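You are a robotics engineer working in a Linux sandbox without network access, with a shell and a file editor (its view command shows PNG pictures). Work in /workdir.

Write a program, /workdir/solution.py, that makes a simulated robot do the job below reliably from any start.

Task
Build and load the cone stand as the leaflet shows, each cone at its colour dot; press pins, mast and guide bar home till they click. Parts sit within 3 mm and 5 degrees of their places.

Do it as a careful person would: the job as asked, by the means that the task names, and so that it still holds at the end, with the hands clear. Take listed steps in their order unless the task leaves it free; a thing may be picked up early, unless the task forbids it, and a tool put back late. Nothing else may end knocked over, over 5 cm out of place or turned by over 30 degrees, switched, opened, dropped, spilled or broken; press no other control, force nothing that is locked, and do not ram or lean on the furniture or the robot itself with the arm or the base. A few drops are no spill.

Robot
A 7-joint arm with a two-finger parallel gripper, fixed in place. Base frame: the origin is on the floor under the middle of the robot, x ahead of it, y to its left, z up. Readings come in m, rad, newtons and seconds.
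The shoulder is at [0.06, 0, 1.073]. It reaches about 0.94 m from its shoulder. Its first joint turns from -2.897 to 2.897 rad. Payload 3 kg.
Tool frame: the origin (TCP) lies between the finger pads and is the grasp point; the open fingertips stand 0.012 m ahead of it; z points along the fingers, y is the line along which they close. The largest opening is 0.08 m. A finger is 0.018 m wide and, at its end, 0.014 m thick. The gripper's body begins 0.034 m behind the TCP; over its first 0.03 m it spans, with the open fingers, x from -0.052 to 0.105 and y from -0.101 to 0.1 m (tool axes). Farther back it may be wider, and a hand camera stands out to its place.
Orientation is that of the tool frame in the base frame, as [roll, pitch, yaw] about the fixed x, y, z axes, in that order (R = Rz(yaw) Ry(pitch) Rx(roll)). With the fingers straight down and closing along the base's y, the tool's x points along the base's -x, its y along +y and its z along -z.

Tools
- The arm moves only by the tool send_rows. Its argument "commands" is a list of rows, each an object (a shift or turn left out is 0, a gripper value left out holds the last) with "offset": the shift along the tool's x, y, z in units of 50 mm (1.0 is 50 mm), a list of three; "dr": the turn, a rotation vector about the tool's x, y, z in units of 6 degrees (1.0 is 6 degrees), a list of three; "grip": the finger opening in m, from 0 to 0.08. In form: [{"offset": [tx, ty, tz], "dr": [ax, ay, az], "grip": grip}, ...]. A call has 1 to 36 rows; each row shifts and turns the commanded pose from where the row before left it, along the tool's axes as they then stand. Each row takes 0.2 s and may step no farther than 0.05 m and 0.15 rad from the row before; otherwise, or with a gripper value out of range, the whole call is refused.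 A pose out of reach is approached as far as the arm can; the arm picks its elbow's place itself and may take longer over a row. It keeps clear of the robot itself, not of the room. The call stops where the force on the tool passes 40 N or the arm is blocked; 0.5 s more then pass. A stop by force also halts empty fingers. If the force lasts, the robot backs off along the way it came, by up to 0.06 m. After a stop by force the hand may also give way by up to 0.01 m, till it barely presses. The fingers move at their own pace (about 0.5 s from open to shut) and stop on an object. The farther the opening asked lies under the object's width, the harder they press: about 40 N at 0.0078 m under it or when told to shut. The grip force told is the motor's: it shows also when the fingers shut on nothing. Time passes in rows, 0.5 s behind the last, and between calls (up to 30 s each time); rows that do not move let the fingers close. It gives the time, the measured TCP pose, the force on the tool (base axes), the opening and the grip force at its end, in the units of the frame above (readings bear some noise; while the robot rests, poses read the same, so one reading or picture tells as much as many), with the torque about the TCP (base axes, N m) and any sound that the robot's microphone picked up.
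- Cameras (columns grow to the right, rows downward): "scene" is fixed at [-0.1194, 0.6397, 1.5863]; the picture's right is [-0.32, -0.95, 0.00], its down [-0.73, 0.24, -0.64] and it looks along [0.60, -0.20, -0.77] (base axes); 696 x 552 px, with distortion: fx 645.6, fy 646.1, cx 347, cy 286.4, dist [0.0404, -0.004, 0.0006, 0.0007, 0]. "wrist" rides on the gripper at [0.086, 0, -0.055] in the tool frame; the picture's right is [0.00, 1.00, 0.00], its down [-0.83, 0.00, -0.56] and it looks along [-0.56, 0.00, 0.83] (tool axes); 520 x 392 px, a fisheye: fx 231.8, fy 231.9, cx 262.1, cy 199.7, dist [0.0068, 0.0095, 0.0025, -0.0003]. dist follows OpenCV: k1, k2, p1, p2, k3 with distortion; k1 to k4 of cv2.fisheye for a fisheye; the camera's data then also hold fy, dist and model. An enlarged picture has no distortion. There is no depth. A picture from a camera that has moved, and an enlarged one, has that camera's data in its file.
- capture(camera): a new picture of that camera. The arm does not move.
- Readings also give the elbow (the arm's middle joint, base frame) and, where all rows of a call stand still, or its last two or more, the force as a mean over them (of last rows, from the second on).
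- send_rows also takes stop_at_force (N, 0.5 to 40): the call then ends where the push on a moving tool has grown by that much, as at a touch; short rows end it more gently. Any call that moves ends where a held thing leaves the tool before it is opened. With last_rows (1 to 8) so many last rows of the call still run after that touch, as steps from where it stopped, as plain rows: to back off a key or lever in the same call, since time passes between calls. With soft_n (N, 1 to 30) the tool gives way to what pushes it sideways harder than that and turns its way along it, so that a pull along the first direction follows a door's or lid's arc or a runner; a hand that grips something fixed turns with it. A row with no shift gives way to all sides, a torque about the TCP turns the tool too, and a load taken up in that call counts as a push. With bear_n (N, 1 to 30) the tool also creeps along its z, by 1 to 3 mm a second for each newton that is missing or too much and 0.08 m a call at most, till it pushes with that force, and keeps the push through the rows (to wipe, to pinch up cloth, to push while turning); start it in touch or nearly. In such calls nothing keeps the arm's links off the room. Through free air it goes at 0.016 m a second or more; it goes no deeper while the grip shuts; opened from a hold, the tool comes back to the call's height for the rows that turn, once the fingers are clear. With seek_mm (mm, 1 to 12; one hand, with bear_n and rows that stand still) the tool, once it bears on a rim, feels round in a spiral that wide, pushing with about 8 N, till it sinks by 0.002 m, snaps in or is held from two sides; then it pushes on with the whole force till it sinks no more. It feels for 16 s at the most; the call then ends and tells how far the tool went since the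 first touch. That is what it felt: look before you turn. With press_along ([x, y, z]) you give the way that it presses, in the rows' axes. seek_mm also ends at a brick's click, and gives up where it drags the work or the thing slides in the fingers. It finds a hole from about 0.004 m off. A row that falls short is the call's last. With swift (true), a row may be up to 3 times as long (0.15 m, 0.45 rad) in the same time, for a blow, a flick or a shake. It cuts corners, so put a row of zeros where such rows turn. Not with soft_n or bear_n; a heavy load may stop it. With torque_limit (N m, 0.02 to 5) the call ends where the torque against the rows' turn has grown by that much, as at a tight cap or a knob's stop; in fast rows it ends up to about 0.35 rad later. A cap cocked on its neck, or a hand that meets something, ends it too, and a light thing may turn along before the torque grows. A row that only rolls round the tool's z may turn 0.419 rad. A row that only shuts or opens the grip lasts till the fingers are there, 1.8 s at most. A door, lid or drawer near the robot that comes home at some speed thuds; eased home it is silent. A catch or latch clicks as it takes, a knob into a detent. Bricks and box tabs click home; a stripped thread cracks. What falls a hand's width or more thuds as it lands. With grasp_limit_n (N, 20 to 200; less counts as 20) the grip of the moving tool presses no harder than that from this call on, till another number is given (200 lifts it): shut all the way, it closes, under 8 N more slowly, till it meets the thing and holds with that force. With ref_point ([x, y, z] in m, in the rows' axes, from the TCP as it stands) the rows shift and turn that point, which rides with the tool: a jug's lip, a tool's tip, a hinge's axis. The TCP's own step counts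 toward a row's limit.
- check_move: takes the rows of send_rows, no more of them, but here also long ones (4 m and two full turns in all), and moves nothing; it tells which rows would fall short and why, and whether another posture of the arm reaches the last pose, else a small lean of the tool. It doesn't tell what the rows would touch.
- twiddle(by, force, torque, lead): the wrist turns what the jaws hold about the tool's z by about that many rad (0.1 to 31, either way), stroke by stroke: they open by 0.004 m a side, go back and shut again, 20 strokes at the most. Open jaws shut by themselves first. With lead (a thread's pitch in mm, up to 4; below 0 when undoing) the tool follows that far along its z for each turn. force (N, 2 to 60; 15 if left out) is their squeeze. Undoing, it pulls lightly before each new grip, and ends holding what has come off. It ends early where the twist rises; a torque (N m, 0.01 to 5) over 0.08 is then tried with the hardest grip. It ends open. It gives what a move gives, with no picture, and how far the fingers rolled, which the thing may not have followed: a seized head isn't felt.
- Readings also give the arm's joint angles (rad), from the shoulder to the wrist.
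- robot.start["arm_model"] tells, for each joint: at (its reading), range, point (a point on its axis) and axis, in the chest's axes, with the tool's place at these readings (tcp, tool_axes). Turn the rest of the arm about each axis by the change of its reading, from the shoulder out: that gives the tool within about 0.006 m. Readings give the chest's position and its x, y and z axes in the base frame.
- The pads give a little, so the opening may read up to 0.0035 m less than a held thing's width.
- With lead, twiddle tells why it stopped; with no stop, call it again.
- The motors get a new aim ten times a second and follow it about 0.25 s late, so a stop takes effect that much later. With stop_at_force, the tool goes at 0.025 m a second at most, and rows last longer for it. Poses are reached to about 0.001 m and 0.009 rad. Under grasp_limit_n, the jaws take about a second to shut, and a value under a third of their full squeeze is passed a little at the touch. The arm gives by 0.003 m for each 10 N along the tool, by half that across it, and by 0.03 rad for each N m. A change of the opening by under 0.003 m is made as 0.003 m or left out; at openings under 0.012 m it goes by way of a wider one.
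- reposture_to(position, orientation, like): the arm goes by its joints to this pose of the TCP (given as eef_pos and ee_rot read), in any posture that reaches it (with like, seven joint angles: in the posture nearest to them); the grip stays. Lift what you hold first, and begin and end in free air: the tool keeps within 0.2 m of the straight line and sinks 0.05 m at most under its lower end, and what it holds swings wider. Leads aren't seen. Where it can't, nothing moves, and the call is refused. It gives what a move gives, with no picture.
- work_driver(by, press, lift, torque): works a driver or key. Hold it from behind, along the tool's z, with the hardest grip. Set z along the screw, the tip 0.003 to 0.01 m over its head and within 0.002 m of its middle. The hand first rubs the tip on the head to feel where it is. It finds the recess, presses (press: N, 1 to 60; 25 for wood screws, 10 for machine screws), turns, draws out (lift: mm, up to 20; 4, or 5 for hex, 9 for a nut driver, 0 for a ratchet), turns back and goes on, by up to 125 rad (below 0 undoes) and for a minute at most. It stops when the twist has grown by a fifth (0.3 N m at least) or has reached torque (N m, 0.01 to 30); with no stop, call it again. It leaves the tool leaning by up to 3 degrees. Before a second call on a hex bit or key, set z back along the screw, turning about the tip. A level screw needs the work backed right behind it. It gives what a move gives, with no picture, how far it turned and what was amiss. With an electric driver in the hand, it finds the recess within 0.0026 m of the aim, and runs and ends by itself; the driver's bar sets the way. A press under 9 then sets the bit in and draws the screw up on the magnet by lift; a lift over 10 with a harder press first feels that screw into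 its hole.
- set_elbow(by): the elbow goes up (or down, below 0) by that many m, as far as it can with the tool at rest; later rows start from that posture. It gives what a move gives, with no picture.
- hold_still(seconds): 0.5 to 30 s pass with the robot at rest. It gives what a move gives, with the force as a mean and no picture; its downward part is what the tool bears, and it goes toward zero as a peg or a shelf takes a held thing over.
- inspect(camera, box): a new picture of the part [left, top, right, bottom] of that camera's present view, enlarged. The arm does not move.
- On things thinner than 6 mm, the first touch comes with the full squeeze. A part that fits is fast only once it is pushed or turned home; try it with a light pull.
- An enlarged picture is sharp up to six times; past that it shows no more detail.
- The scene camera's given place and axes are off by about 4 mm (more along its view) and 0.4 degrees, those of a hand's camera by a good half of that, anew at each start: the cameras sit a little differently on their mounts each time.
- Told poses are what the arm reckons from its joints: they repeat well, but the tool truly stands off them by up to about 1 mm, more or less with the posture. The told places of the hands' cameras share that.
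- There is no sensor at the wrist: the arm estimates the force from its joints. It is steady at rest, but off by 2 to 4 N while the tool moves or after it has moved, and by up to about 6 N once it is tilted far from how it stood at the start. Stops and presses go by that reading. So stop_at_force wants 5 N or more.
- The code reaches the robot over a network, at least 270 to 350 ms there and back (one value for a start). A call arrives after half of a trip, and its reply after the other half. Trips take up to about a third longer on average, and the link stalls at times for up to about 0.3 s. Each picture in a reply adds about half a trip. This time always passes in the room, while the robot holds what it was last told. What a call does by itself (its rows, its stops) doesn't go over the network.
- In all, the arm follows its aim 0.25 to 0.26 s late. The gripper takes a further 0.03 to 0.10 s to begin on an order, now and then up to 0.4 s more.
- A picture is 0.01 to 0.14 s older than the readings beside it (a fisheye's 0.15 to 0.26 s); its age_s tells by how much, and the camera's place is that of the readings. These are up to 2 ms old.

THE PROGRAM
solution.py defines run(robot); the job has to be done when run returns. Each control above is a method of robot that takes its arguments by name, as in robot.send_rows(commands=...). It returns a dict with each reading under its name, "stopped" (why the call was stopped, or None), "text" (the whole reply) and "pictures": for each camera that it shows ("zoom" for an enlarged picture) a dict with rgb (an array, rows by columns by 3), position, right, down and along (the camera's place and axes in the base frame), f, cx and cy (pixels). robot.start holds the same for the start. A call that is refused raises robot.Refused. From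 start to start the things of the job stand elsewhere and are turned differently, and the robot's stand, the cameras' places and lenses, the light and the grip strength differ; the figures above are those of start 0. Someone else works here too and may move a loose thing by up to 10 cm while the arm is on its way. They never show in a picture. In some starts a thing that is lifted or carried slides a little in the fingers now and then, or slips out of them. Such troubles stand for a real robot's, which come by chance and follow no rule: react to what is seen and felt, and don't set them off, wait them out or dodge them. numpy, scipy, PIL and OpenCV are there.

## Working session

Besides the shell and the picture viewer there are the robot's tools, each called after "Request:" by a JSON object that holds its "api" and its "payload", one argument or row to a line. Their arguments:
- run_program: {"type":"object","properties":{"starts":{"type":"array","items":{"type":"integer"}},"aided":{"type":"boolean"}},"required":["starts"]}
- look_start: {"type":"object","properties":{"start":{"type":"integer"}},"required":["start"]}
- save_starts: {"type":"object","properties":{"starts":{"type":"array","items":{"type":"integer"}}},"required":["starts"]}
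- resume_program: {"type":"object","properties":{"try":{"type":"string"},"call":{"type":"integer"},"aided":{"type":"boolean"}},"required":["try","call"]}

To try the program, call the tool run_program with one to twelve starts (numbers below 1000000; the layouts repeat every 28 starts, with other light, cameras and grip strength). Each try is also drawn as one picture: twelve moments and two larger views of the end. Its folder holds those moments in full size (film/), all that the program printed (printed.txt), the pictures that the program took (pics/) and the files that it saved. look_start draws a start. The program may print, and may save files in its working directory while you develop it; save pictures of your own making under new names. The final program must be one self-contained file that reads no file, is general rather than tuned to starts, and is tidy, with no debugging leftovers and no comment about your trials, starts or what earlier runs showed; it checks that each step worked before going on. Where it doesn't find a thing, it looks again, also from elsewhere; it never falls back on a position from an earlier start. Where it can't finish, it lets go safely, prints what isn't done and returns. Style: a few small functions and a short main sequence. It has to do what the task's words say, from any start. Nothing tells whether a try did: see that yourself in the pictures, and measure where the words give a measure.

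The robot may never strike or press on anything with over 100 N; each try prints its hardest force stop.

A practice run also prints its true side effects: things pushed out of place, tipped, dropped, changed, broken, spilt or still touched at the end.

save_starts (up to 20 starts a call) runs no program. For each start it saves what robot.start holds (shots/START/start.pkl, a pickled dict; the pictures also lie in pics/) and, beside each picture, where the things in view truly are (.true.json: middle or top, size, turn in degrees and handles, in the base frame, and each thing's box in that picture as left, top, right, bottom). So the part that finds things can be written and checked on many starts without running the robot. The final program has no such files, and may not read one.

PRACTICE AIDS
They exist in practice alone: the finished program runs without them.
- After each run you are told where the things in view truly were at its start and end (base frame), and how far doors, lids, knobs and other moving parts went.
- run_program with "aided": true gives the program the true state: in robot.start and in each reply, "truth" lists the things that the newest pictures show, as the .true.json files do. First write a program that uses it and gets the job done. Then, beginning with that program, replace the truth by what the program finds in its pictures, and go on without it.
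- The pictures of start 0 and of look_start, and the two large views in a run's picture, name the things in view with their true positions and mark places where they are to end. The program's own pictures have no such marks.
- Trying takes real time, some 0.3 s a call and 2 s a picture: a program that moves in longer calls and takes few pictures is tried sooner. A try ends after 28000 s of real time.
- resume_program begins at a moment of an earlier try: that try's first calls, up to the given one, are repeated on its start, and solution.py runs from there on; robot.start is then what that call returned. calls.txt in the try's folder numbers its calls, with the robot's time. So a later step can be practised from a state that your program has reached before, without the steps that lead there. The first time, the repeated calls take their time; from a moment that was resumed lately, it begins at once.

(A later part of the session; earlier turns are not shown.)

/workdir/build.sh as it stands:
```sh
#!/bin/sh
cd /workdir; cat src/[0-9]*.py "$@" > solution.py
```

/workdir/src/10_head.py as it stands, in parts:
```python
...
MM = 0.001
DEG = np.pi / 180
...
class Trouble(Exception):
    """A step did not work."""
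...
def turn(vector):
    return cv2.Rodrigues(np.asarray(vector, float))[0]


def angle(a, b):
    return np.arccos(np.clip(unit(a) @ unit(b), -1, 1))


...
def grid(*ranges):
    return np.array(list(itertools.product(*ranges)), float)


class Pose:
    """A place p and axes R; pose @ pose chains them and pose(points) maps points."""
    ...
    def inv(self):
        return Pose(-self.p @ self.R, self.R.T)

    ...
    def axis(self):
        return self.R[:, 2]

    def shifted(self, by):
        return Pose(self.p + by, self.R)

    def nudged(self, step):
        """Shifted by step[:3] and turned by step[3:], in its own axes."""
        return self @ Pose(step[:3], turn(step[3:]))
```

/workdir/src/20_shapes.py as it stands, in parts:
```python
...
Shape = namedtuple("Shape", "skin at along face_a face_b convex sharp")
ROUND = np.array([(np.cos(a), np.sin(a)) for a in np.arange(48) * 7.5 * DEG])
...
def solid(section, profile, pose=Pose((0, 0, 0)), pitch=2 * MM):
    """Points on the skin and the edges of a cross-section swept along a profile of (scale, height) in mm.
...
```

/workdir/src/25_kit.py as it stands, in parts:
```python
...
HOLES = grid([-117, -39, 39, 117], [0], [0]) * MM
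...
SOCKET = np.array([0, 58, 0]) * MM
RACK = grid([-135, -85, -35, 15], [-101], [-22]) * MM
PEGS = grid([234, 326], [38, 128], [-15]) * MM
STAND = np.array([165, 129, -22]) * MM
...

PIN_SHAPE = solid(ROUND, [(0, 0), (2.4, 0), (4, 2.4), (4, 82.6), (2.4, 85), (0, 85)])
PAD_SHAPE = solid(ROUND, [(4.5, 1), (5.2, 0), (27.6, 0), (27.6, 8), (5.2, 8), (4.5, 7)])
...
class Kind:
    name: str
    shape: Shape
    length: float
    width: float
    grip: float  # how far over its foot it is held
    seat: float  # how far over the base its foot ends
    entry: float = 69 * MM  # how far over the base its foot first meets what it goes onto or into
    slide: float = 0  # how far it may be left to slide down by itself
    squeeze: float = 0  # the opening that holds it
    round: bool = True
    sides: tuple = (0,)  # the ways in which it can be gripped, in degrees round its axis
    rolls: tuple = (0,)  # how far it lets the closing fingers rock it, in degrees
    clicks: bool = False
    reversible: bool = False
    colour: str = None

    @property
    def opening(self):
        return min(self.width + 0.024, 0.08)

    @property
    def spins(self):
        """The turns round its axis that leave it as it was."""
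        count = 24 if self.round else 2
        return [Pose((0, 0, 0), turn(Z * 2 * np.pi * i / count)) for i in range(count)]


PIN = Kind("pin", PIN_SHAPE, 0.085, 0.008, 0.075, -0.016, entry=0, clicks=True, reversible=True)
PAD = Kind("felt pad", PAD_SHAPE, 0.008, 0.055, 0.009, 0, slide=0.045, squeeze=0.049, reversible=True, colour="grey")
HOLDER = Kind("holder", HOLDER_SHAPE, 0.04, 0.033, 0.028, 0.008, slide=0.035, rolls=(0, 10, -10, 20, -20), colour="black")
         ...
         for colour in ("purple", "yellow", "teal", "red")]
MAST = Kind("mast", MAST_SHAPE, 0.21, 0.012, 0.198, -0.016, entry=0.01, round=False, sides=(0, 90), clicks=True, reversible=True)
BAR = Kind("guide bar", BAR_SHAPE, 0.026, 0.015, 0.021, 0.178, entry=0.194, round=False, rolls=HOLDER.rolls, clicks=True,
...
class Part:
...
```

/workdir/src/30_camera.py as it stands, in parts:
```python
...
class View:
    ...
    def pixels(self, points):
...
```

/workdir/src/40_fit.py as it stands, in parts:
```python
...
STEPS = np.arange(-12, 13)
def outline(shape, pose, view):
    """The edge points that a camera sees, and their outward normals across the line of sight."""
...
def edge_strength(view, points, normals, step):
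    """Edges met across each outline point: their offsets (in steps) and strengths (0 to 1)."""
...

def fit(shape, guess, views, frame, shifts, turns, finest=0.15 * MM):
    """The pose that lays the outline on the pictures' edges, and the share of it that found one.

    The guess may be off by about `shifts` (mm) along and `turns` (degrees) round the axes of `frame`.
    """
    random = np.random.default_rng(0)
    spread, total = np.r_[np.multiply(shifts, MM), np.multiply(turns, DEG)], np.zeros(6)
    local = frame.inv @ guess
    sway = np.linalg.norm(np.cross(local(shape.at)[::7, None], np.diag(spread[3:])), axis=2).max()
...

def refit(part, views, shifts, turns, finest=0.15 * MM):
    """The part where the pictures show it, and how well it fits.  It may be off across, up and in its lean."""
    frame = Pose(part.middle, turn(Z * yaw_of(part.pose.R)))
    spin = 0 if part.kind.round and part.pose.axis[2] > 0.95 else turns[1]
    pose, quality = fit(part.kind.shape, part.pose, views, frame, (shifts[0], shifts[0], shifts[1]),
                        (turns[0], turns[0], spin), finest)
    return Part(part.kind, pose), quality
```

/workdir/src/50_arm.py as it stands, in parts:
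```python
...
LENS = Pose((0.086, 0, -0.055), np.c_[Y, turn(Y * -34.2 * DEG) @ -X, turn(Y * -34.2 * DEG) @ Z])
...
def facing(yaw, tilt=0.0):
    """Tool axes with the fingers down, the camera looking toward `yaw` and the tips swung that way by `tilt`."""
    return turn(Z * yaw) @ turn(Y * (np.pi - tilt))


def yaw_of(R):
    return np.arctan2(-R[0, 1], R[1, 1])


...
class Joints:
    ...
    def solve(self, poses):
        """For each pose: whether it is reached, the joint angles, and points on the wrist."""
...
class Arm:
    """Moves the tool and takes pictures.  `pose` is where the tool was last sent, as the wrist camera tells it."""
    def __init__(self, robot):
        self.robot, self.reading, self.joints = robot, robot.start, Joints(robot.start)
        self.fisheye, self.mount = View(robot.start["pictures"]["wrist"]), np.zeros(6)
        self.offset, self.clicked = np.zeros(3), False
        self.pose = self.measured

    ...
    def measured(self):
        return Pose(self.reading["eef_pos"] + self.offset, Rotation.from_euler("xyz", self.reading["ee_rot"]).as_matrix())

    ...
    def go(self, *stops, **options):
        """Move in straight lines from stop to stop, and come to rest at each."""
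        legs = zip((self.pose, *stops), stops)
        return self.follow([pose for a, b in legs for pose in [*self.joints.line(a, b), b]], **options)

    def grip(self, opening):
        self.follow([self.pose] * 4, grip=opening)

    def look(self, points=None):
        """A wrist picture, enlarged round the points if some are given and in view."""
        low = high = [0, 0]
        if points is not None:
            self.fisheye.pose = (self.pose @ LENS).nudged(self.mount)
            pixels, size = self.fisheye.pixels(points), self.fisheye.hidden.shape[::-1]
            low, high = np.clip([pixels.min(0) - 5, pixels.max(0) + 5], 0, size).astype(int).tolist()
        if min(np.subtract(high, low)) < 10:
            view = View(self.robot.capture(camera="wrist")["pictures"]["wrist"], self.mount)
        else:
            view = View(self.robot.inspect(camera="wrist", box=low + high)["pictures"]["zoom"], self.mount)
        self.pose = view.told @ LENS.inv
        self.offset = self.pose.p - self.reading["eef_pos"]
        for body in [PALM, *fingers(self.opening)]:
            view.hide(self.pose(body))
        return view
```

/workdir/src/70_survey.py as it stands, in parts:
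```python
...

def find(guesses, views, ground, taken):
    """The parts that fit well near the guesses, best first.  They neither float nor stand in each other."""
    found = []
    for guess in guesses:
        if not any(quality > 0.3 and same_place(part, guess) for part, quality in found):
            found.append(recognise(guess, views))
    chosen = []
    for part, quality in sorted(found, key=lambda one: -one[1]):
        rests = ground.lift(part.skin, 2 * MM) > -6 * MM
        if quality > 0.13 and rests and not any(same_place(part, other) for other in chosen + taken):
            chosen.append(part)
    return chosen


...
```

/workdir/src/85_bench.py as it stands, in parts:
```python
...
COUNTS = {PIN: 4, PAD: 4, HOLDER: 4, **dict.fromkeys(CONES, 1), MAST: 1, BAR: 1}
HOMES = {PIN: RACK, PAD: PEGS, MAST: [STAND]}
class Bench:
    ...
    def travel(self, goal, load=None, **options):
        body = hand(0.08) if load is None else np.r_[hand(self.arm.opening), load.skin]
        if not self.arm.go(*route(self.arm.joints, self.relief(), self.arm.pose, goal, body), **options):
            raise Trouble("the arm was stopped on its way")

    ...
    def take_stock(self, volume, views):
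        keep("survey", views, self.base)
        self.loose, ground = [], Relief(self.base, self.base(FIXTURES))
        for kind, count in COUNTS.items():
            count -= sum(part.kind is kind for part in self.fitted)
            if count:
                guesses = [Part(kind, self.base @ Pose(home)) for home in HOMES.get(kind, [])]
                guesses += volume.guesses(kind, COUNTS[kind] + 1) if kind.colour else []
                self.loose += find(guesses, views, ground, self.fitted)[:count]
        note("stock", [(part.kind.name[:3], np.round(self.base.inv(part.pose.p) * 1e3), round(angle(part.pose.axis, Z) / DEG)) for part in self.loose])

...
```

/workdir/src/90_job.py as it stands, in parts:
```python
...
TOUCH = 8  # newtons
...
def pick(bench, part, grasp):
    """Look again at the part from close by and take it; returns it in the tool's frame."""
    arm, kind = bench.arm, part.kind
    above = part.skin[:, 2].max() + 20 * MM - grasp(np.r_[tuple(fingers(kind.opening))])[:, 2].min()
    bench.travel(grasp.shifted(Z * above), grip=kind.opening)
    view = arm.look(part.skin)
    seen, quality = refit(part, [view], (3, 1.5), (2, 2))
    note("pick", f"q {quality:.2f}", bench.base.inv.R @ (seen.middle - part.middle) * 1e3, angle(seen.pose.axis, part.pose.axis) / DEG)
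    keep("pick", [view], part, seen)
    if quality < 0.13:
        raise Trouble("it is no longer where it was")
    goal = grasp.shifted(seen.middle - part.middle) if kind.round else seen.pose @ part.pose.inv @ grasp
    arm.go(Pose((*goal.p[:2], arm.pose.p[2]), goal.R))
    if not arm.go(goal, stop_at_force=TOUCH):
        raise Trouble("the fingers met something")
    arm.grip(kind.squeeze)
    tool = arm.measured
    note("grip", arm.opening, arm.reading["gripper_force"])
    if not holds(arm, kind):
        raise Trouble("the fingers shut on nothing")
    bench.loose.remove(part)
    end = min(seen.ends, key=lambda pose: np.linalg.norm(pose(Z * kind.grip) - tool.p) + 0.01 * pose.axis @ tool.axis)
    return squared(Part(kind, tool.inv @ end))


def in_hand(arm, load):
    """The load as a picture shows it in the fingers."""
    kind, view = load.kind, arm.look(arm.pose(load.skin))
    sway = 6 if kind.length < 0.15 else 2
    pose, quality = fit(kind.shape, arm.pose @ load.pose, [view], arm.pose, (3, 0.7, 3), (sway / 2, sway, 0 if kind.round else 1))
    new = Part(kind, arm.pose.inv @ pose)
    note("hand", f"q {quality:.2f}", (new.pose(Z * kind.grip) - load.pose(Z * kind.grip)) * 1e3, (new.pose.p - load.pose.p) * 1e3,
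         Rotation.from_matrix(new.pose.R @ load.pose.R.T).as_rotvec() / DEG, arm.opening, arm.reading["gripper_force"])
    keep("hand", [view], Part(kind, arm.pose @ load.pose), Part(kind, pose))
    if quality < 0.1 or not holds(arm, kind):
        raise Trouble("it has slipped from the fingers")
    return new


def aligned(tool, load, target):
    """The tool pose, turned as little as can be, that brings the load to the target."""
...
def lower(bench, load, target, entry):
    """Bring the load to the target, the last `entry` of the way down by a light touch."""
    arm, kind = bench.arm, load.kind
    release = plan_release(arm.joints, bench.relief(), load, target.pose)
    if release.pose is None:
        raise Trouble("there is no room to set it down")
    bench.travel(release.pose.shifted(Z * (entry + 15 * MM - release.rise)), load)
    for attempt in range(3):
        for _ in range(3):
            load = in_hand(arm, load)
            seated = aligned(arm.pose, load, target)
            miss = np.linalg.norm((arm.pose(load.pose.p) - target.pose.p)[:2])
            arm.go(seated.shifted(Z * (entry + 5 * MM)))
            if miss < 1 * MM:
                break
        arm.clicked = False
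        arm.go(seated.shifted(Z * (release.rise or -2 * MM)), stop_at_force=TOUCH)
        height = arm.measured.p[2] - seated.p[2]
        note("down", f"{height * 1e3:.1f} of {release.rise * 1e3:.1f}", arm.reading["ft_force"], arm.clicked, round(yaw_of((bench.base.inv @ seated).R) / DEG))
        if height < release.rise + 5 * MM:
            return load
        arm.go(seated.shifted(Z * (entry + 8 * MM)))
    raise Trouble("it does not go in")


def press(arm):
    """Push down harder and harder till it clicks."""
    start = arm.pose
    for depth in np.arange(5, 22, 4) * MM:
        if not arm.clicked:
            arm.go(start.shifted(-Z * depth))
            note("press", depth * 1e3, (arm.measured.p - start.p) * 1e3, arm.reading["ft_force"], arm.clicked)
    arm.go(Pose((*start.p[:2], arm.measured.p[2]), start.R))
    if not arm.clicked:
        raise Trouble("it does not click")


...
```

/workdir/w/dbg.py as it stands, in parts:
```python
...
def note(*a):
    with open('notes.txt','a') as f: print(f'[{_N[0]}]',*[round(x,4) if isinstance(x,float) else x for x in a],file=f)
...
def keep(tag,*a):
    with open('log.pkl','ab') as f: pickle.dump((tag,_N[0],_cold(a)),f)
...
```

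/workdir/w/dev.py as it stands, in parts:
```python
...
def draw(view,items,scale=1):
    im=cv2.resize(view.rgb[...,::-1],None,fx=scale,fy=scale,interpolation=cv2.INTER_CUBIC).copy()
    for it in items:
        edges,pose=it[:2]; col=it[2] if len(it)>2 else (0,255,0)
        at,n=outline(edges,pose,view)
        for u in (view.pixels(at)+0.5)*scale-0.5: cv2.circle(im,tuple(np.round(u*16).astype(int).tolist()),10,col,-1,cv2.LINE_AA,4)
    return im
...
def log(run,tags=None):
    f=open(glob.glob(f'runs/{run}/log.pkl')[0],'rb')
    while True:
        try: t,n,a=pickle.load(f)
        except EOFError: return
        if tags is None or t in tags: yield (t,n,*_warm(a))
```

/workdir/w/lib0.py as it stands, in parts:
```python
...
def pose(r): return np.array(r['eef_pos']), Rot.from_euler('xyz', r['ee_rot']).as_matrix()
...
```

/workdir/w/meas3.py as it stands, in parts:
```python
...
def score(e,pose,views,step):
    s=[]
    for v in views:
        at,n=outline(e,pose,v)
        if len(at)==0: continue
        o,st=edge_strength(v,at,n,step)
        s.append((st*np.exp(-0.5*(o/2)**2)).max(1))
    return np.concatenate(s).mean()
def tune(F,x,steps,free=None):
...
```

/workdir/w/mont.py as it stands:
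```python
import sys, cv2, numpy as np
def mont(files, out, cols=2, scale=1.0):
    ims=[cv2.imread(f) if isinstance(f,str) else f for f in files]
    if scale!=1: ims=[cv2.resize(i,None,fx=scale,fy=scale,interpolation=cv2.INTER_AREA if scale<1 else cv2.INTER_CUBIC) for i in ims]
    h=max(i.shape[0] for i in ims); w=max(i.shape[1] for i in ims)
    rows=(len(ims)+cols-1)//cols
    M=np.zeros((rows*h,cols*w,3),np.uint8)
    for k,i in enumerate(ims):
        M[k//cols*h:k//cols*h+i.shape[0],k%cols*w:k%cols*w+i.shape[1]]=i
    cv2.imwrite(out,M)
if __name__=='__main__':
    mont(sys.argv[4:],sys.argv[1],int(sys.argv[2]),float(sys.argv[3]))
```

View /workdir/w/a.png

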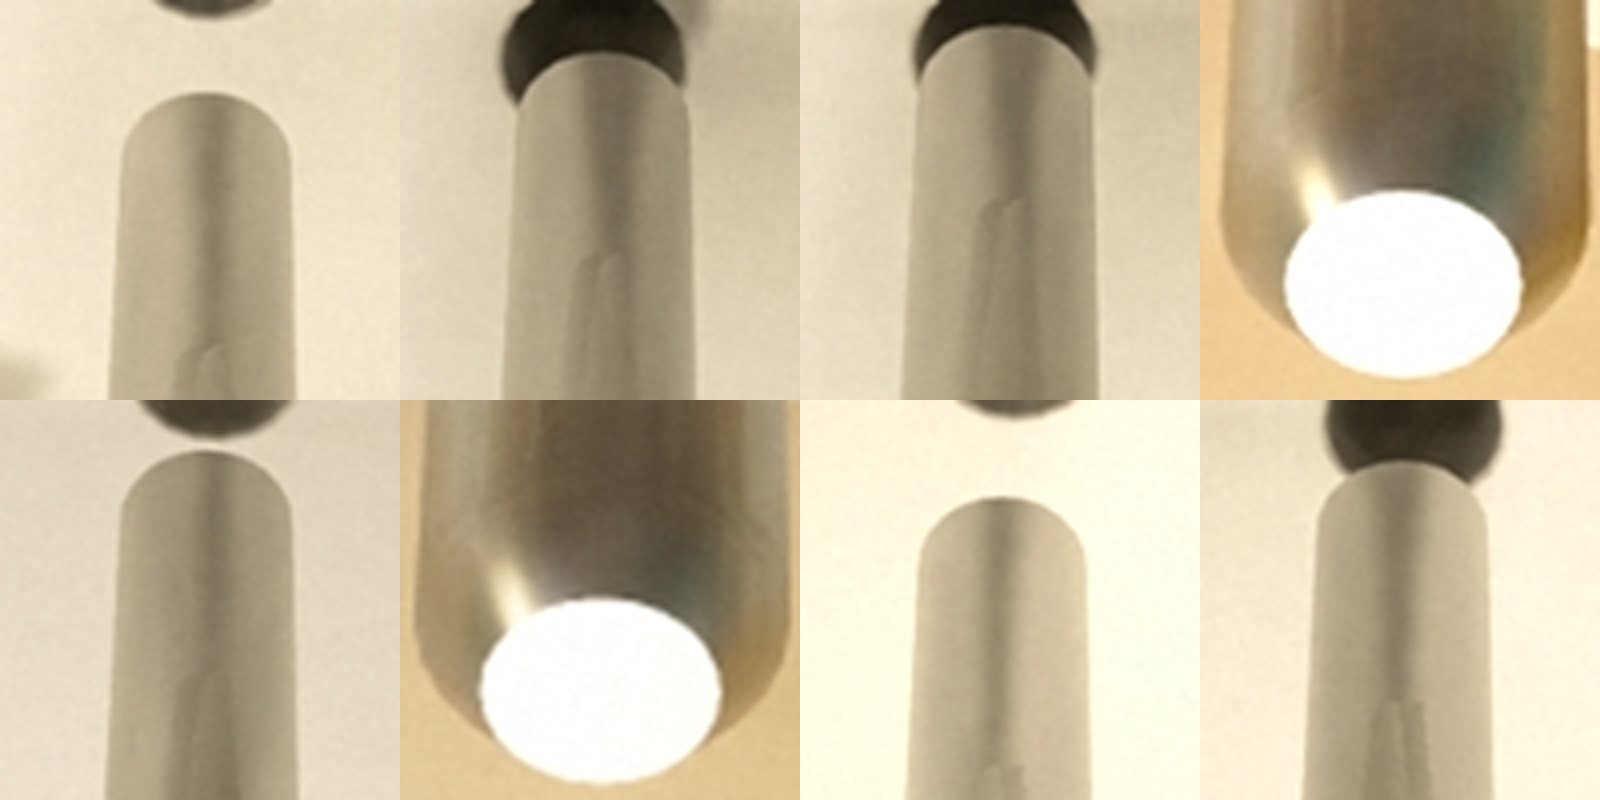

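```bash
cd /workdir; tail -3 runs/010_start28/calls.txt; cat > w/e5.py <<'EOF'
def run(robot):
    arm=Arm(robot) if 'arm_model' in robot.start else None
    print(list(robot.start), list(robot.start['pictures']))
    c=np.array([0.609,0.441,0.769])
    for yaw,tilt in ((45,0),(135,0),(-30,0)):
        R=facing(yaw*DEG,tilt*DEG); arm.go(Pose((c[0]-0.03,c[1]-0.03,1.02),arm.pose.R))
        arm.go(Pose(c+Z*0.25+R@X*-0.0,R)); 
        v=arm.look(c+grid((-.04,.04),(-.04,.04),[0])); keep('pin',[v])
        cv2.imwrite(f'pin{yaw}.png',v.rgb[...,::-1])
EOF
./build.sh w/dbg.py w/e5.py
```

```text
162 302.9 s capture
163 307.6 s send_rows
164 307.9 s capture
```

Request:
{"api": "resume_program", "payload": {
  "try": "010_start28",
  "call": 164,
  "aided": true
}}

```text
start 28: the program ran to its end; ended at 327 s after 9 calls; force stops 0; side effects: none; picture: runs/011_start28/film.png
truly, at the start (base frame, m): felt pad middle [0.739, 0.414, 0.76], turned -45.0 degrees; cone holder middle [0.623, 0.316, 0.769], turned -141.0 degrees; overlock cone middle [0.234, 0.712, 0.804], turned -45.0 degrees; felt pad middle [0.804, 0.349, 0.76], turned -45.0 degrees; cone holder middle [0.537, 0.318, 0.769], turned 0.0 degrees; overlock cone middle [0.365, 0.667, 0.804], turned -132.0 degrees; felt pad middle [0.675, 0.35, 0.76], turned -45.0 degrees; cone holder middle [0.634, 0.25, 0.769], turned -162.0 degrees; overlock cone middle [0.236, 0.584, 0.804], turned 112.0 degrees; felt pad middle [0.74, 0.285, 0.76], turned -45.0 degrees; cone holder middle [0.46, 0.341, 0.769], turned -146.0 degrees; overlock cone middle [0.3, 0.774, 0.804], turned -45.0 degrees; spool pin middle [0.315, 0.513, 0.791], turned -45.0 degrees; spool pin middle [0.35, 0.477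, 0.791], turned -45.0 degrees; spool pin middle [0.385, 0.442, 0.791], turned -45.0 degrees; spool pin middle [0.421, 0.407, 0.791], turned -45.0 degrees
truly, at the end (base frame, m): felt pad middle [0.739, 0.414, 0.76], turned -45.0 degrees; cone holder middle [0.623, 0.316, 0.769], turned -141.0 degrees; overlock cone middle [0.234, 0.712, 0.804], turned -45.0 degrees; felt pad middle [0.804, 0.349, 0.76], turned -45.0 degrees; cone holder middle [0.537, 0.318, 0.769], turned 0.0 degrees; overlock cone middle [0.365, 0.667, 0.804], turned -132.0 degrees; felt pad middle [0.675, 0.35, 0.76], turned -45.0 degrees; cone holder middle [0.634, 0.25, 0.769], turned -162.0 degrees; overlock cone middle [0.236, 0.584, 0.804], turned 112.0 degrees; felt pad middle [0.74, 0.285, 0.76], turned -45.0 degrees; cone holder middle [0.46, 0.341, 0.769], turned -146.0 degrees; overlock cone middle [0.3, 0.774, 0.804], turned -45.0 degrees; spool pin middle [0.454, 0.517, 0.798], turned -60.0 degrees; spool pin middle [0.509, 0.461, 0.798], turned -60.0 degrees; spool pin middle [0.609, 0.441, 0.769], turned -63.0 degrees; spool pin middle [0.399, 0.572, 0.798], turned -30.0 degrees
['stopped', 'text', 'time_s', 'eef_pos', 'ee_rot', 'ft_force', 'torque', 'gripper_width', 'gripper_force', 'joint angles', 'elbow', 'chest position', 'chest axes', 'taken', 'truth', 'pictures', 'arm_model'] ['wrist']
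```

```bash
cd /workdir; python3 w/mont.py w/a.png 3 1 runs/011_start28/pin*.png
```

```text
(no output)
```

View /workdir/w/a.png

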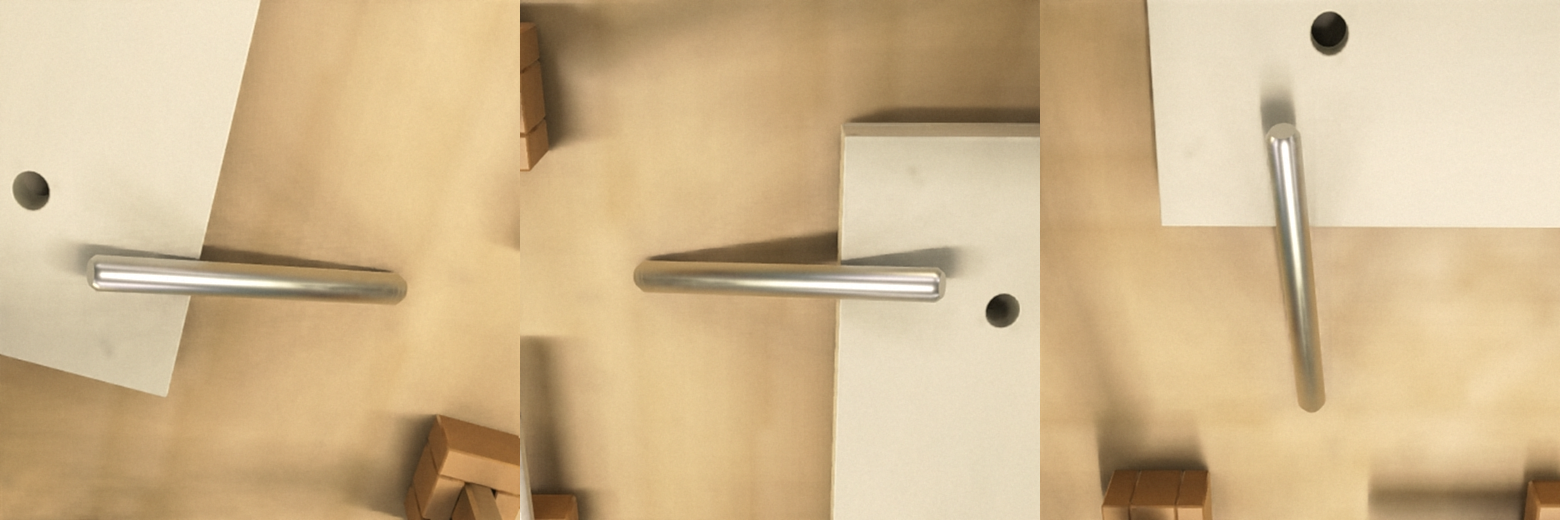

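```bash
cd /workdir; cat > w/meas4.py <<'EOF'
__name__='x'; exec(open('w/meas3.py').read())
v0=next(log('010_start28',['pick']))[2][0]; M=v0.told.inv@v0.pose
vs=[e[2][0] for e in log('011_start28',['pin'])]
for v in vs: v.pose=v.told@M
best=None
for yaw in range(200,280,10):
  for lean in (65,75):
    R=turn(Z*yaw*DEG)@turn(Y*lean*DEG)@turn(X*np.pi)
    p,q=fit(PIN_SHAPE,Pose((.608,.439,.769),R)@Pose(-Z*.0425),vs,Pose((.608,.439,.769)),(3,3,3),(6,6,6))
    if best is None or q>best[1]: best=(p,q)
p,q=best; print(p.p,p.axis,q)
sh=lambda a:solid(ROUND,[(0,0),(a[0],0),(a[4],a[1]),(a[4],a[5]-a[3]),(a[2],a[5]),(0,a[5])],pitch=1*MM)
P=lambda a:p.nudged([a[6]*MM,a[7]*MM,a[8]*MM,a[9]*.01,a[10]*.01,0])
for x0 in ([3,1,2.4,2.4,4,85,0,0,0,0,0],[3.2,1.2,2.5,2,4,85,0,0,0,0,0]):
    x,b=tune(lambda x,s:score(sh(x),P(x),vs,s),x0,(.2,.1,.05)); print(x,b)
ims=[]
for v in vs:
  for z in (0.002,0.083):
    im=draw(v,[(sh(x),P(x))],6); c=(v.pixels(P(x)(Z*z))*6).astype(int); ims.append(im[c[1]-200:c[1]+200,c[0]-200:c[0]+200])
mont(ims,'w/a.png',3,1)
EOF
python3 w/meas4.py
```

```text
[0.5837 0.4098 0.7849] [ 0.5835  0.7106 -0.3931] 0.5198754879295052
[ 3.15  1.7   2.7   1.9   4.   85.   -0.05  0.    0.    0.1   0.2 ] 0.24971905074944822
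[ 3.15  1.7   2.7   2.15  4.   85.    0.    0.    0.    0.2   0.2 ] 0.25009908814390613
```

View /workdir/w/a.png

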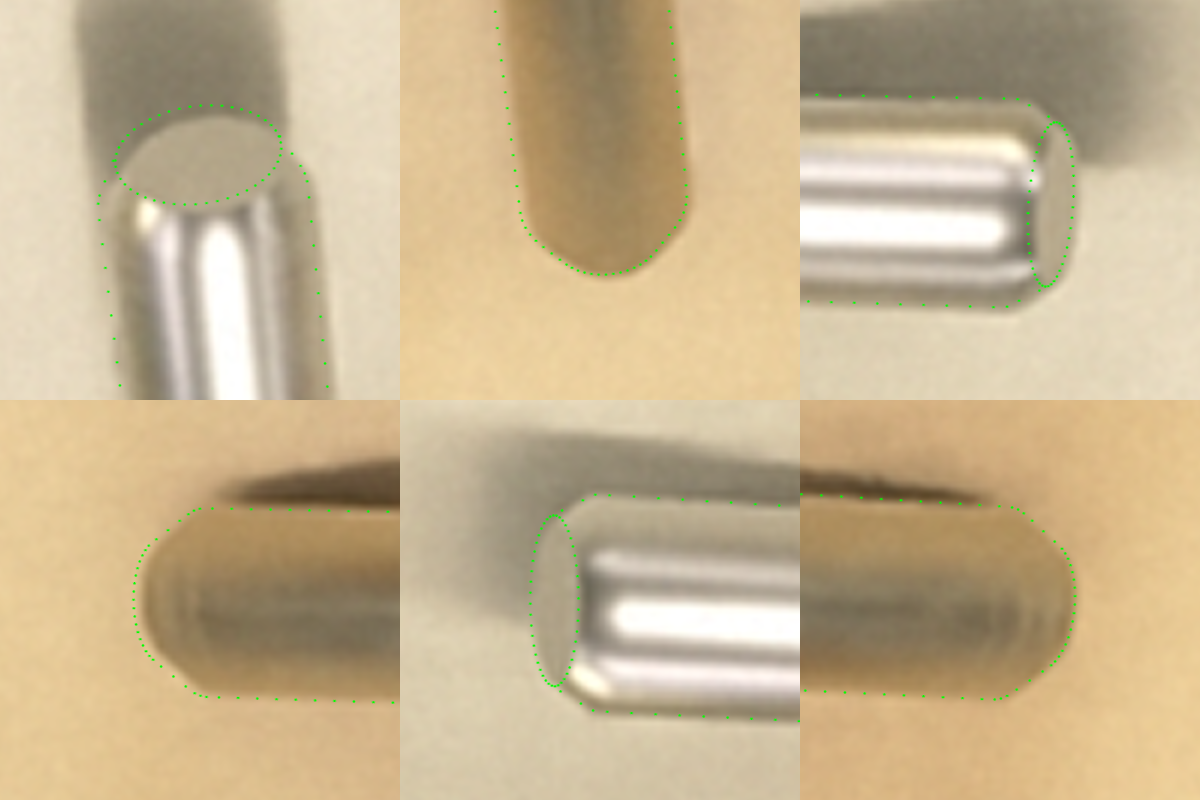

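```bash
cd /workdir; python3 - <<'EOF'
s=open('src/25_kit.py').read()
s=s.replace("[(0, 0), (2.4, 0), (4, 2.4), (4, 82.6), (2.4, 85), (0, 85)]","[(0, 0), (3, 0), (4, 1.3), (4, 82.7), (2.4, 85), (0, 85)]")
s=s.replace("entry=0, clicks=True, reversible=True)","entry=0, sunk=0.018, clicks=True)").replace("entry=0.01, round","entry=0.01, sunk=0.036, round")
s=s.replace("    squeeze: float = 0 ","    sunk: float = 0  # how much of it is hidden where it stands\n    squeeze: float = 0 ")
open('src/25_kit.py','w').write(s)
s=open('src/40_fit.py').read()
a=s.index("def fit("); b=s.index("def refit")
s=s[:a]+'''def best_step(slopes, offsets, strengths, so_far, wide):
    """The step of the pose that brings most outline points onto edges, and how well each then lies on one."""
    table = np.pad(np.minimum(ndimage.gaussian_filter1d(strengths, 1, axis=1, mode="constant"), 0.4), ((0, 0), (1, 1)))

    def best(tries):
        index = np.clip(np.round(tries @ slopes.T) - STEPS[0] + 1, 0, len(STEPS) + 1).astype(int)
        return tries[(table[np.arange(len(table)), index].mean(1) - 0.002 * ((so_far + tries) ** 2).sum(1)).argmax()]

    def near(width):
        return strengths * np.exp(-0.5 * ((offsets - (slopes @ step)[:, None]) / width) ** 2)

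    step, random = np.zeros(6), np.random.default_rng(0)
    for scale in np.array([1, 0.5, 0.25])[:3 * wide] * min(1, 9 / np.abs(slopes).sum(1).mean()):
        step = best(np.r_[[step], step + random.normal(size=(400, 6)) * scale])
    for way in np.linalg.eigh(slopes.T @ slopes)[1].T[::-1]:
        step = best(step + np.linspace(-8, 8, 17)[:, None] * way / max(np.abs(slopes @ way).max(), 5))
    for width in (2, 1.5, 1.5, 1, 1, 1):
        pull = near(width)
        weight = pull.sum(1) / (pull.sum(1) + 0.3) / (4 * width ** 2)
        aim = (pull * offsets).sum(1) / (pull.sum(1) + 1e-9)
        step = np.linalg.solve((slopes.T * weight) @ slopes + np.eye(6), slopes.T @ (weight * aim) - so_far)
    return step, near(2).max(1)


def fit(shape, guess, views, frame, shifts, turns, finest=0.15 * MM):
    """The pose that lays the outline on the pictures' edges, and the share of it that found one.

    The guess may be off by about `shifts` (mm) along and `turns` (degrees) round the axes of `frame`.
    """
    spread, total = np.r_[np.multiply(shifts, MM), np.multiply(turns, DEG)], np.zeros(6)
    local = frame.inv @ guess
    sway = np.linalg.norm(np.cross(local(shape.at)[::7, None], np.diag(spread[3:])), axis=2).max()
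    pitch = max(np.linalg.norm(spread[:3]) + sway, 4 * finest) / 6
    for stage, pitch in enumerate([pitch, *np.geomspace(pitch, finest, 2 + int(np.log2(max(pitch / finest, 1))))]):
        now, found = frame.nudged(total * spread), []
        for view in views:
            at, normal = outline(shape, now @ local, view)
            if len(at):
                slopes = np.c_[normal @ now.R, np.cross(at - now.p, normal) @ now.R] * spread / pitch
                found.append((slopes, *edge_strength(view, at, normal, pitch)))
        if sum(len(one[0]) for one in found) < 20:
            return guess, 0.0
        step, on_edge = best_step(*map(np.concatenate, zip(*found)), total, stage < 2)
        total = total + step
    return frame.nudged(total * spread) @ local, float(on_edge.sum() / (len(on_edge) + 30))


'''+s[b:]
s=s.replace('''    pose, quality = fit(part.kind.shape, part.pose,''','''    shape = part.kind.shape
    if part.kind.sunk and part.pose.axis[2] > 0.95:
        shape = Shape(shape.skin, *(column[shape.at[:, 2] > part.kind.sunk] for column in shape[1:]))
    pose, quality = fit(shape, part.pose,''')
open('src/40_fit.py','w').write(s)
EOF
cat > w/t19.py <<'EOF'
exec(open('w/dev.py').read())
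np.set_printoptions(precision=2)
base=next(log('010_start28',['survey']))[3]
for t,n,vs,a,b in log('010_start28',['hand','check','pick']):
    tool=vs[0].told@LENS.inv
    if t=='hand':
        out=[]
        for sh,tu in (((1,.5,3),(1,3,0)),((3,.7,3),(3,6,0))):
            p,q=fit(PIN_SHAPE,a.pose,vs,tool,sh,tu); L=tool.inv@p; out+=[round(q,2),L(Z*.075)*1e3,L.p*1e3]
        print(t,n,*out)
    else:
        g=Part(PIN,base@Pose(min(RACK,key=lambda r:np.linalg.norm(base(r)-a.pose.p)))) if t=='pick' else a
        out=[]
        for z in (0.3,2):
            p,q=refit(g,vs,(2,z),(1,0)); out+=[round(q,2),base.inv(p.pose(Z*.075))*1e3,round(angle(p.pose.axis,Z)/DEG,1)]
        print(t,n,*out)
EOF
python3 w/t19.py
```

```text
pick 20 0.7 [  14.83 -101.04   53.1 ] 0.3 0.7 [  14.83 -101.66   53.78] 0.6
hand 25 0.75 [ 0.61 -0.15 -0.  ] [-0.29 -0.11 74.99] 0.75 [ 0.84 -0.15 -0.13] [-0.22 -0.11 74.86]
hand 27 0.73 [ 0.78 -0.13 -0.1 ] [-0.18 -0.08 74.89] 0.74 [ 0.74 -0.13 -0.08] [-0.2  -0.08 74.91]
hand 29 0.73 [ 0.79 -0.13 -0.11] [-0.17 -0.08 74.88] 0.73 [ 0.77 -0.13 -0.09] [-0.18 -0.08 74.9 ]
hand 33 0.74 [ 0.93 -0.11 -0.26] [ 0.63  0.01 74.74] 0.74 [ 0.93 -0.11 -0.26] [ 0.64  0.01 74.74]
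hand 35 0.73 [ 0.84 -0.14 -0.19] [ 0.6  -0.06 74.81] 0.73 [ 0.82 -0.14 -0.18] [ 0.59 -0.07 74.82]
hand 37 0.73 [ 1.05 -0.11 -0.34] [ 0.67 -0.03 74.66] 0.72 [ 1.14 -0.11 -0.39] [ 0.7  -0.03 74.61]
check 46 0.72 [-117.17    2.06   59.14] 0.6 0.73 [-116.94    1.15   60.45] 0.4
pick 48 0.67 [-134.84 -100.93   53.03] 0.3 0.67 [-134.76 -101.09   53.22] 0.4
hand 53 0.75 [ 0.44 -0.16  0.05] [-0.22 -0.11 75.05] 0.75 [ 0.82 -0.16 -0.17] [-0.09 -0.11 74.83]
check 61 0.47 [-38.69  -1.66  58.79] 1.5 0.5 [-39.09   0.02  56.35] 0.5
pick 63 0.7 [ -84.89 -100.96   53.09] 0.3 0.7 [ -84.76 -101.51   53.71] 0.6
pick 82 0.69 [ -85.07 -100.76   53.09] 0.4 0.69 [ -84.93 -101.31   53.71] 0.6
hand 87 0.7 [-0.31 -0.14 -0.04] [-1.35 -0.08 74.95] 0.7 [ 0.14 -0.14 -0.31] [-1.21 -0.08 74.68]
hand 89 0.7 [ 0.09 -0.14 -0.22] [-1.14 -0.1  74.77] 0.7 [ 0.16 -0.14 -0.27] [-1.12 -0.1  74.72]
hand 93 0.72 [ 0.13 -0.13 -0.38] [ 0.19 -0.07 74.62] 0.73 [ 0.2  -0.13 -0.42] [ 0.22 -0.07 74.58]
hand 95 0.73 [ 0.07 -0.14 -0.34] [ 0.19 -0.09 74.66] 0.73 [ 0.02 -0.14 -0.31] [ 0.17 -0.09 74.69]
check 103 0.72 [38.76  2.   59.15] 0.5 0.73 [38.74  0.98 60.49] 0.1
pick 105 0.61 [ -34.79 -100.84   53.  ] 0.1 0.6 [ -34.77 -100.87   53.  ] 0.1
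hand 110 0.46 [ 1.59 -0.19 -2.97] [-0.52 -0.09 72.  ] 0.46 [ 6.28 -0.08  1.79] [-3.64 -0.13 76.13]
hand 112 0.51 [ 5.73 -0.15  2.95] [-0.7   0.01 77.67] 0.47 [ 6.81 -0.1   1.81] [-3.45 -0.1  76.1 ]
hand 116 0.48 [ 6.83 -0.01  1.81] [-2.07 -0.19 76.28] 0.48 [7.22 0.01 1.57] [-1.9  -0.2  76.01]
hand 118 0.47 [7.09 0.09 1.78] [-2.05 -0.27 76.22] 0.47 [7.39 0.11 1.57] [-1.92 -0.27 75.99]
hand 122 0.47 [7.35 0.09 1.26] [-0.43 -0.27 75.85] 0.47 [7.68 0.12 1.11] [-0.33 -0.27 75.68]
```

```bash
cd /workdir; cat > w/t20.py <<'EOF'
exec(open('w/dev.py').read())
np.set_printoptions(precision=4)
base=next(log('010_start28',['survey']))[3]
T=[e for e in log('010_start28',['truth'])]
for e in (T[0],T[-1]):
    print([ (t['centre'],t.get('size')) for t in eval(e[2]) if 'pin' in t['name']])
print(eval(T[-1][2])[0])
print(base(HOLES))
ims=[]
ring=solid(ROUND,[(8,0),(4.1,0),(4.1,-5)])
for t,n,vs,a,b in log('010_start28',['hand','check']):
    if n in (29,33,89,93,46,103,61,112):
        v=vs[0]; h=min(HOLES,key=lambda r:np.linalg.norm(base(r)-a.pose.p)); 
        im=cv2.resize(v.rgb[...,::-1],None,fx=3,fy=3,interpolation=cv2.INTER_CUBIC)
        for u in (v.pixels(base(h+np.c_[ROUND*4.1*MM,np.zeros(48)]))+.5)*3: cv2.circle(im,tuple(u.astype(int).tolist()),1,(0,0,255),-1)
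        c=(v.pixels(base(h))*3).astype(int); x0,y0=np.clip(c-200,0,1160); ims.append(im[y0:y0+400,x0:x0+400])
mont(ims,'w/a.png',4,1)
EOF
python3 w/t20.py
```

```text
[([0.315, 0.513, 0.791], [0.008, 0.008, 0.085]), ([0.35, 0.477, 0.791], [0.008, 0.008, 0.085]), ([0.385, 0.442, 0.791], [0.008, 0.008, 0.085]), ([0.421, 0.407, 0.791], [0.008, 0.008, 0.085])]
[([0.454, 0.517, 0.798], [0.008, 0.008, 0.085]), ([0.509, 0.461, 0.798], [0.008, 0.008, 0.085]), ([0.609, 0.441, 0.769], [0.008, 0.008, 0.085]), ([0.399, 0.572, 0.798], [0.008, 0.008, 0.085])]
{'name': 'felt pad', 'centre': [0.739, 0.414, 0.76], 'size': [0.053, 0.056, 0.008], 'yaw': -45.0, 'tilt': 0, 'foot_top_z': [0.756, 0.764]}
[[0.3979 0.5699 0.7712]
 [0.453  0.5147 0.7712]
 [0.5081 0.4595 0.7712]
 [0.5633 0.4044 0.7712]]
```

View /workdir/w/a.png

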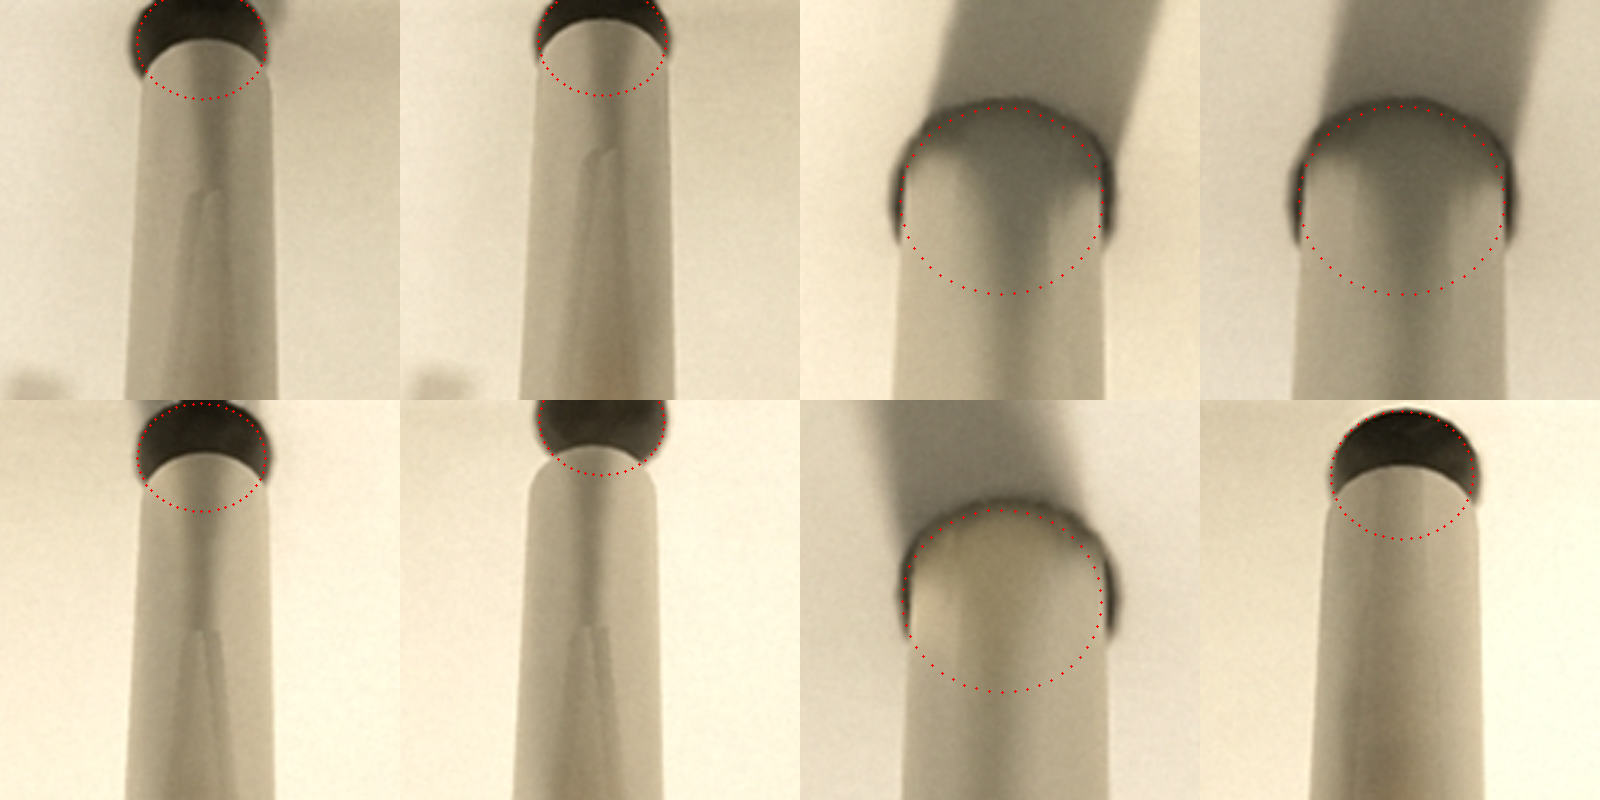

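```bash
cd /workdir; python3 - <<'EOF'
s=open('src/25_kit.py').read()
s=s.replace("0.008, 0.075, -0.016,","0.008, 0.075, -0.015,").replace("entry: float = 69 * MM","entry: float = 70 * MM").replace("[-101], [-22]) * MM","[-101], [-21.5]) * MM")
s=s.replace("PEGS = grid([234, 326], [38, 128], [-15])","PEGS = grid([235, 327], [39, 129], [-15.5])")
open('src/25_kit.py','w').write(s)
s=open('src/50_arm.py').read()
s=s.replace("self.offset, self.clicked = np.zeros(3), False","self.offset, self.clicked = Pose((0, 0, 0)), False")
s=s.replace('''        return Pose(self.reading["eef_pos"] + self.offset, Rotation.from_euler("xyz", self.reading["ee_rot"]).as_matrix())''','''        return self.offset @ Pose(self.reading["eef_pos"], Rotation.from_euler("xyz", self.reading["ee_rot"]).as_matrix())''')
s=s.replace('''self.offset = self.pose.p - self.reading["eef_pos"]''','''self.offset = self.pose @ self.measured.inv @ self.offset''')
s=s.replace('''    def grip(self''','''    def ease(self, *stops, **options):
        """Like `go`, but making up for how far the tool now stands off."""
        self.pose = self.measured
        return self.go(*stops, **options)

    def grip(self''')
open('src/50_arm.py','w').write(s)
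s=open('src/70_survey.py').read()
s=s.replace("def find(guesses, views,","def find(homes, guesses, views,").replace("    found = []\n    for guess","    found = [refit(home, views, (1.5, 0.3), (0.5, 1), 0.4 * MM) for home in homes]\n    for guess")
s=s.replace("quality > 0.3 and same_place","quality > 0.2 + 0.1 * (part.kind is HOLDER) and same_place")
open('src/70_survey.py','w').write(s)
s=open('src/85_bench.py').read()
s=s.replace('''                guesses = [Part(kind, self.base @ Pose(home)) for home in HOMES.get(kind, [])]
                guesses += volume.guesses(kind, COUNTS[kind] + 1) if kind.colour else []
                self.loose += find(guesses,''','''                homes = [Part(kind, self.base @ Pose(home)) for home in HOMES.get(kind, [])]
                guesses = volume.guesses(kind, COUNTS[kind] + 1) if kind.colour else []
                self.loose += find(homes, guesses,''')
s=s.replace('''note("stock", [(part.kind.name[:3], np.round(self.base.inv(part.pose.p) * 1e3), round(angle(part.pose.axis, Z) / DEG)) for part in self.loose])''','''note("stock", *[part.kind.name[:3] + "(%.0f,%.0f,%.0f|%.0f)" % (*self.base.inv(part.pose.p) * 1e3, angle(part.pose.axis, Z) / DEG) for part in self.loose])''')
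open('src/85_bench.py','w').write(s)
s=open('src/90_job.py').read()
a=s.index("    bench.travel(release.pose"); b=s.index("def press")
s=s[:a]+'''    bench.travel(release.pose.shifted(Z * (entry + 20 * MM - release.rise)), load)
    for attempt in range(3):
        load = in_hand(arm, load)
        seated, arm.clicked = aligned(arm.pose, load, target), False
        arm.go(seated.shifted(Z * (entry + 6 * MM)))
        e0 = bench.base.inv.R @ (arm.measured(load.pose.p) - target.pose.p) * 1e3
        arm.ease(seated.shifted(Z * (entry + MM)), seated.shifted(Z * (release.rise or -2 * MM)), stop_at_force=TOUCH)
        height = arm.measured.p[2] - seated.p[2]
        note("down", f"{height * 1e3:.1f} of {release.rise * 1e3:.1f}", e0[:2], (bench.base.inv.R @ (arm.measured(load.pose.p) - target.pose.p))[:2] * 1e3, arm.reading["ft_force"], arm.clicked, round(yaw_of((bench.base.inv @ seated).R) / DEG))
        if height < release.rise + 8 * MM:
            return load
        arm.go(seated.shifted(Z * (entry + 20 * MM)))
    raise Trouble("it does not go in")


'''+s[b:]
s=s.replace("refit(part, [view], (3, 1.5), (2, 2))","refit(part, [view], (3, 0.7), (1.5, 2))").replace("(3, 0.7, 3), (sway / 2","(2, 0.5, 3), (sway / 2")
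open('src/90_job.py','w').write(s)
EOF
./build.sh w/dbg.py
```

```text
(no output)
```

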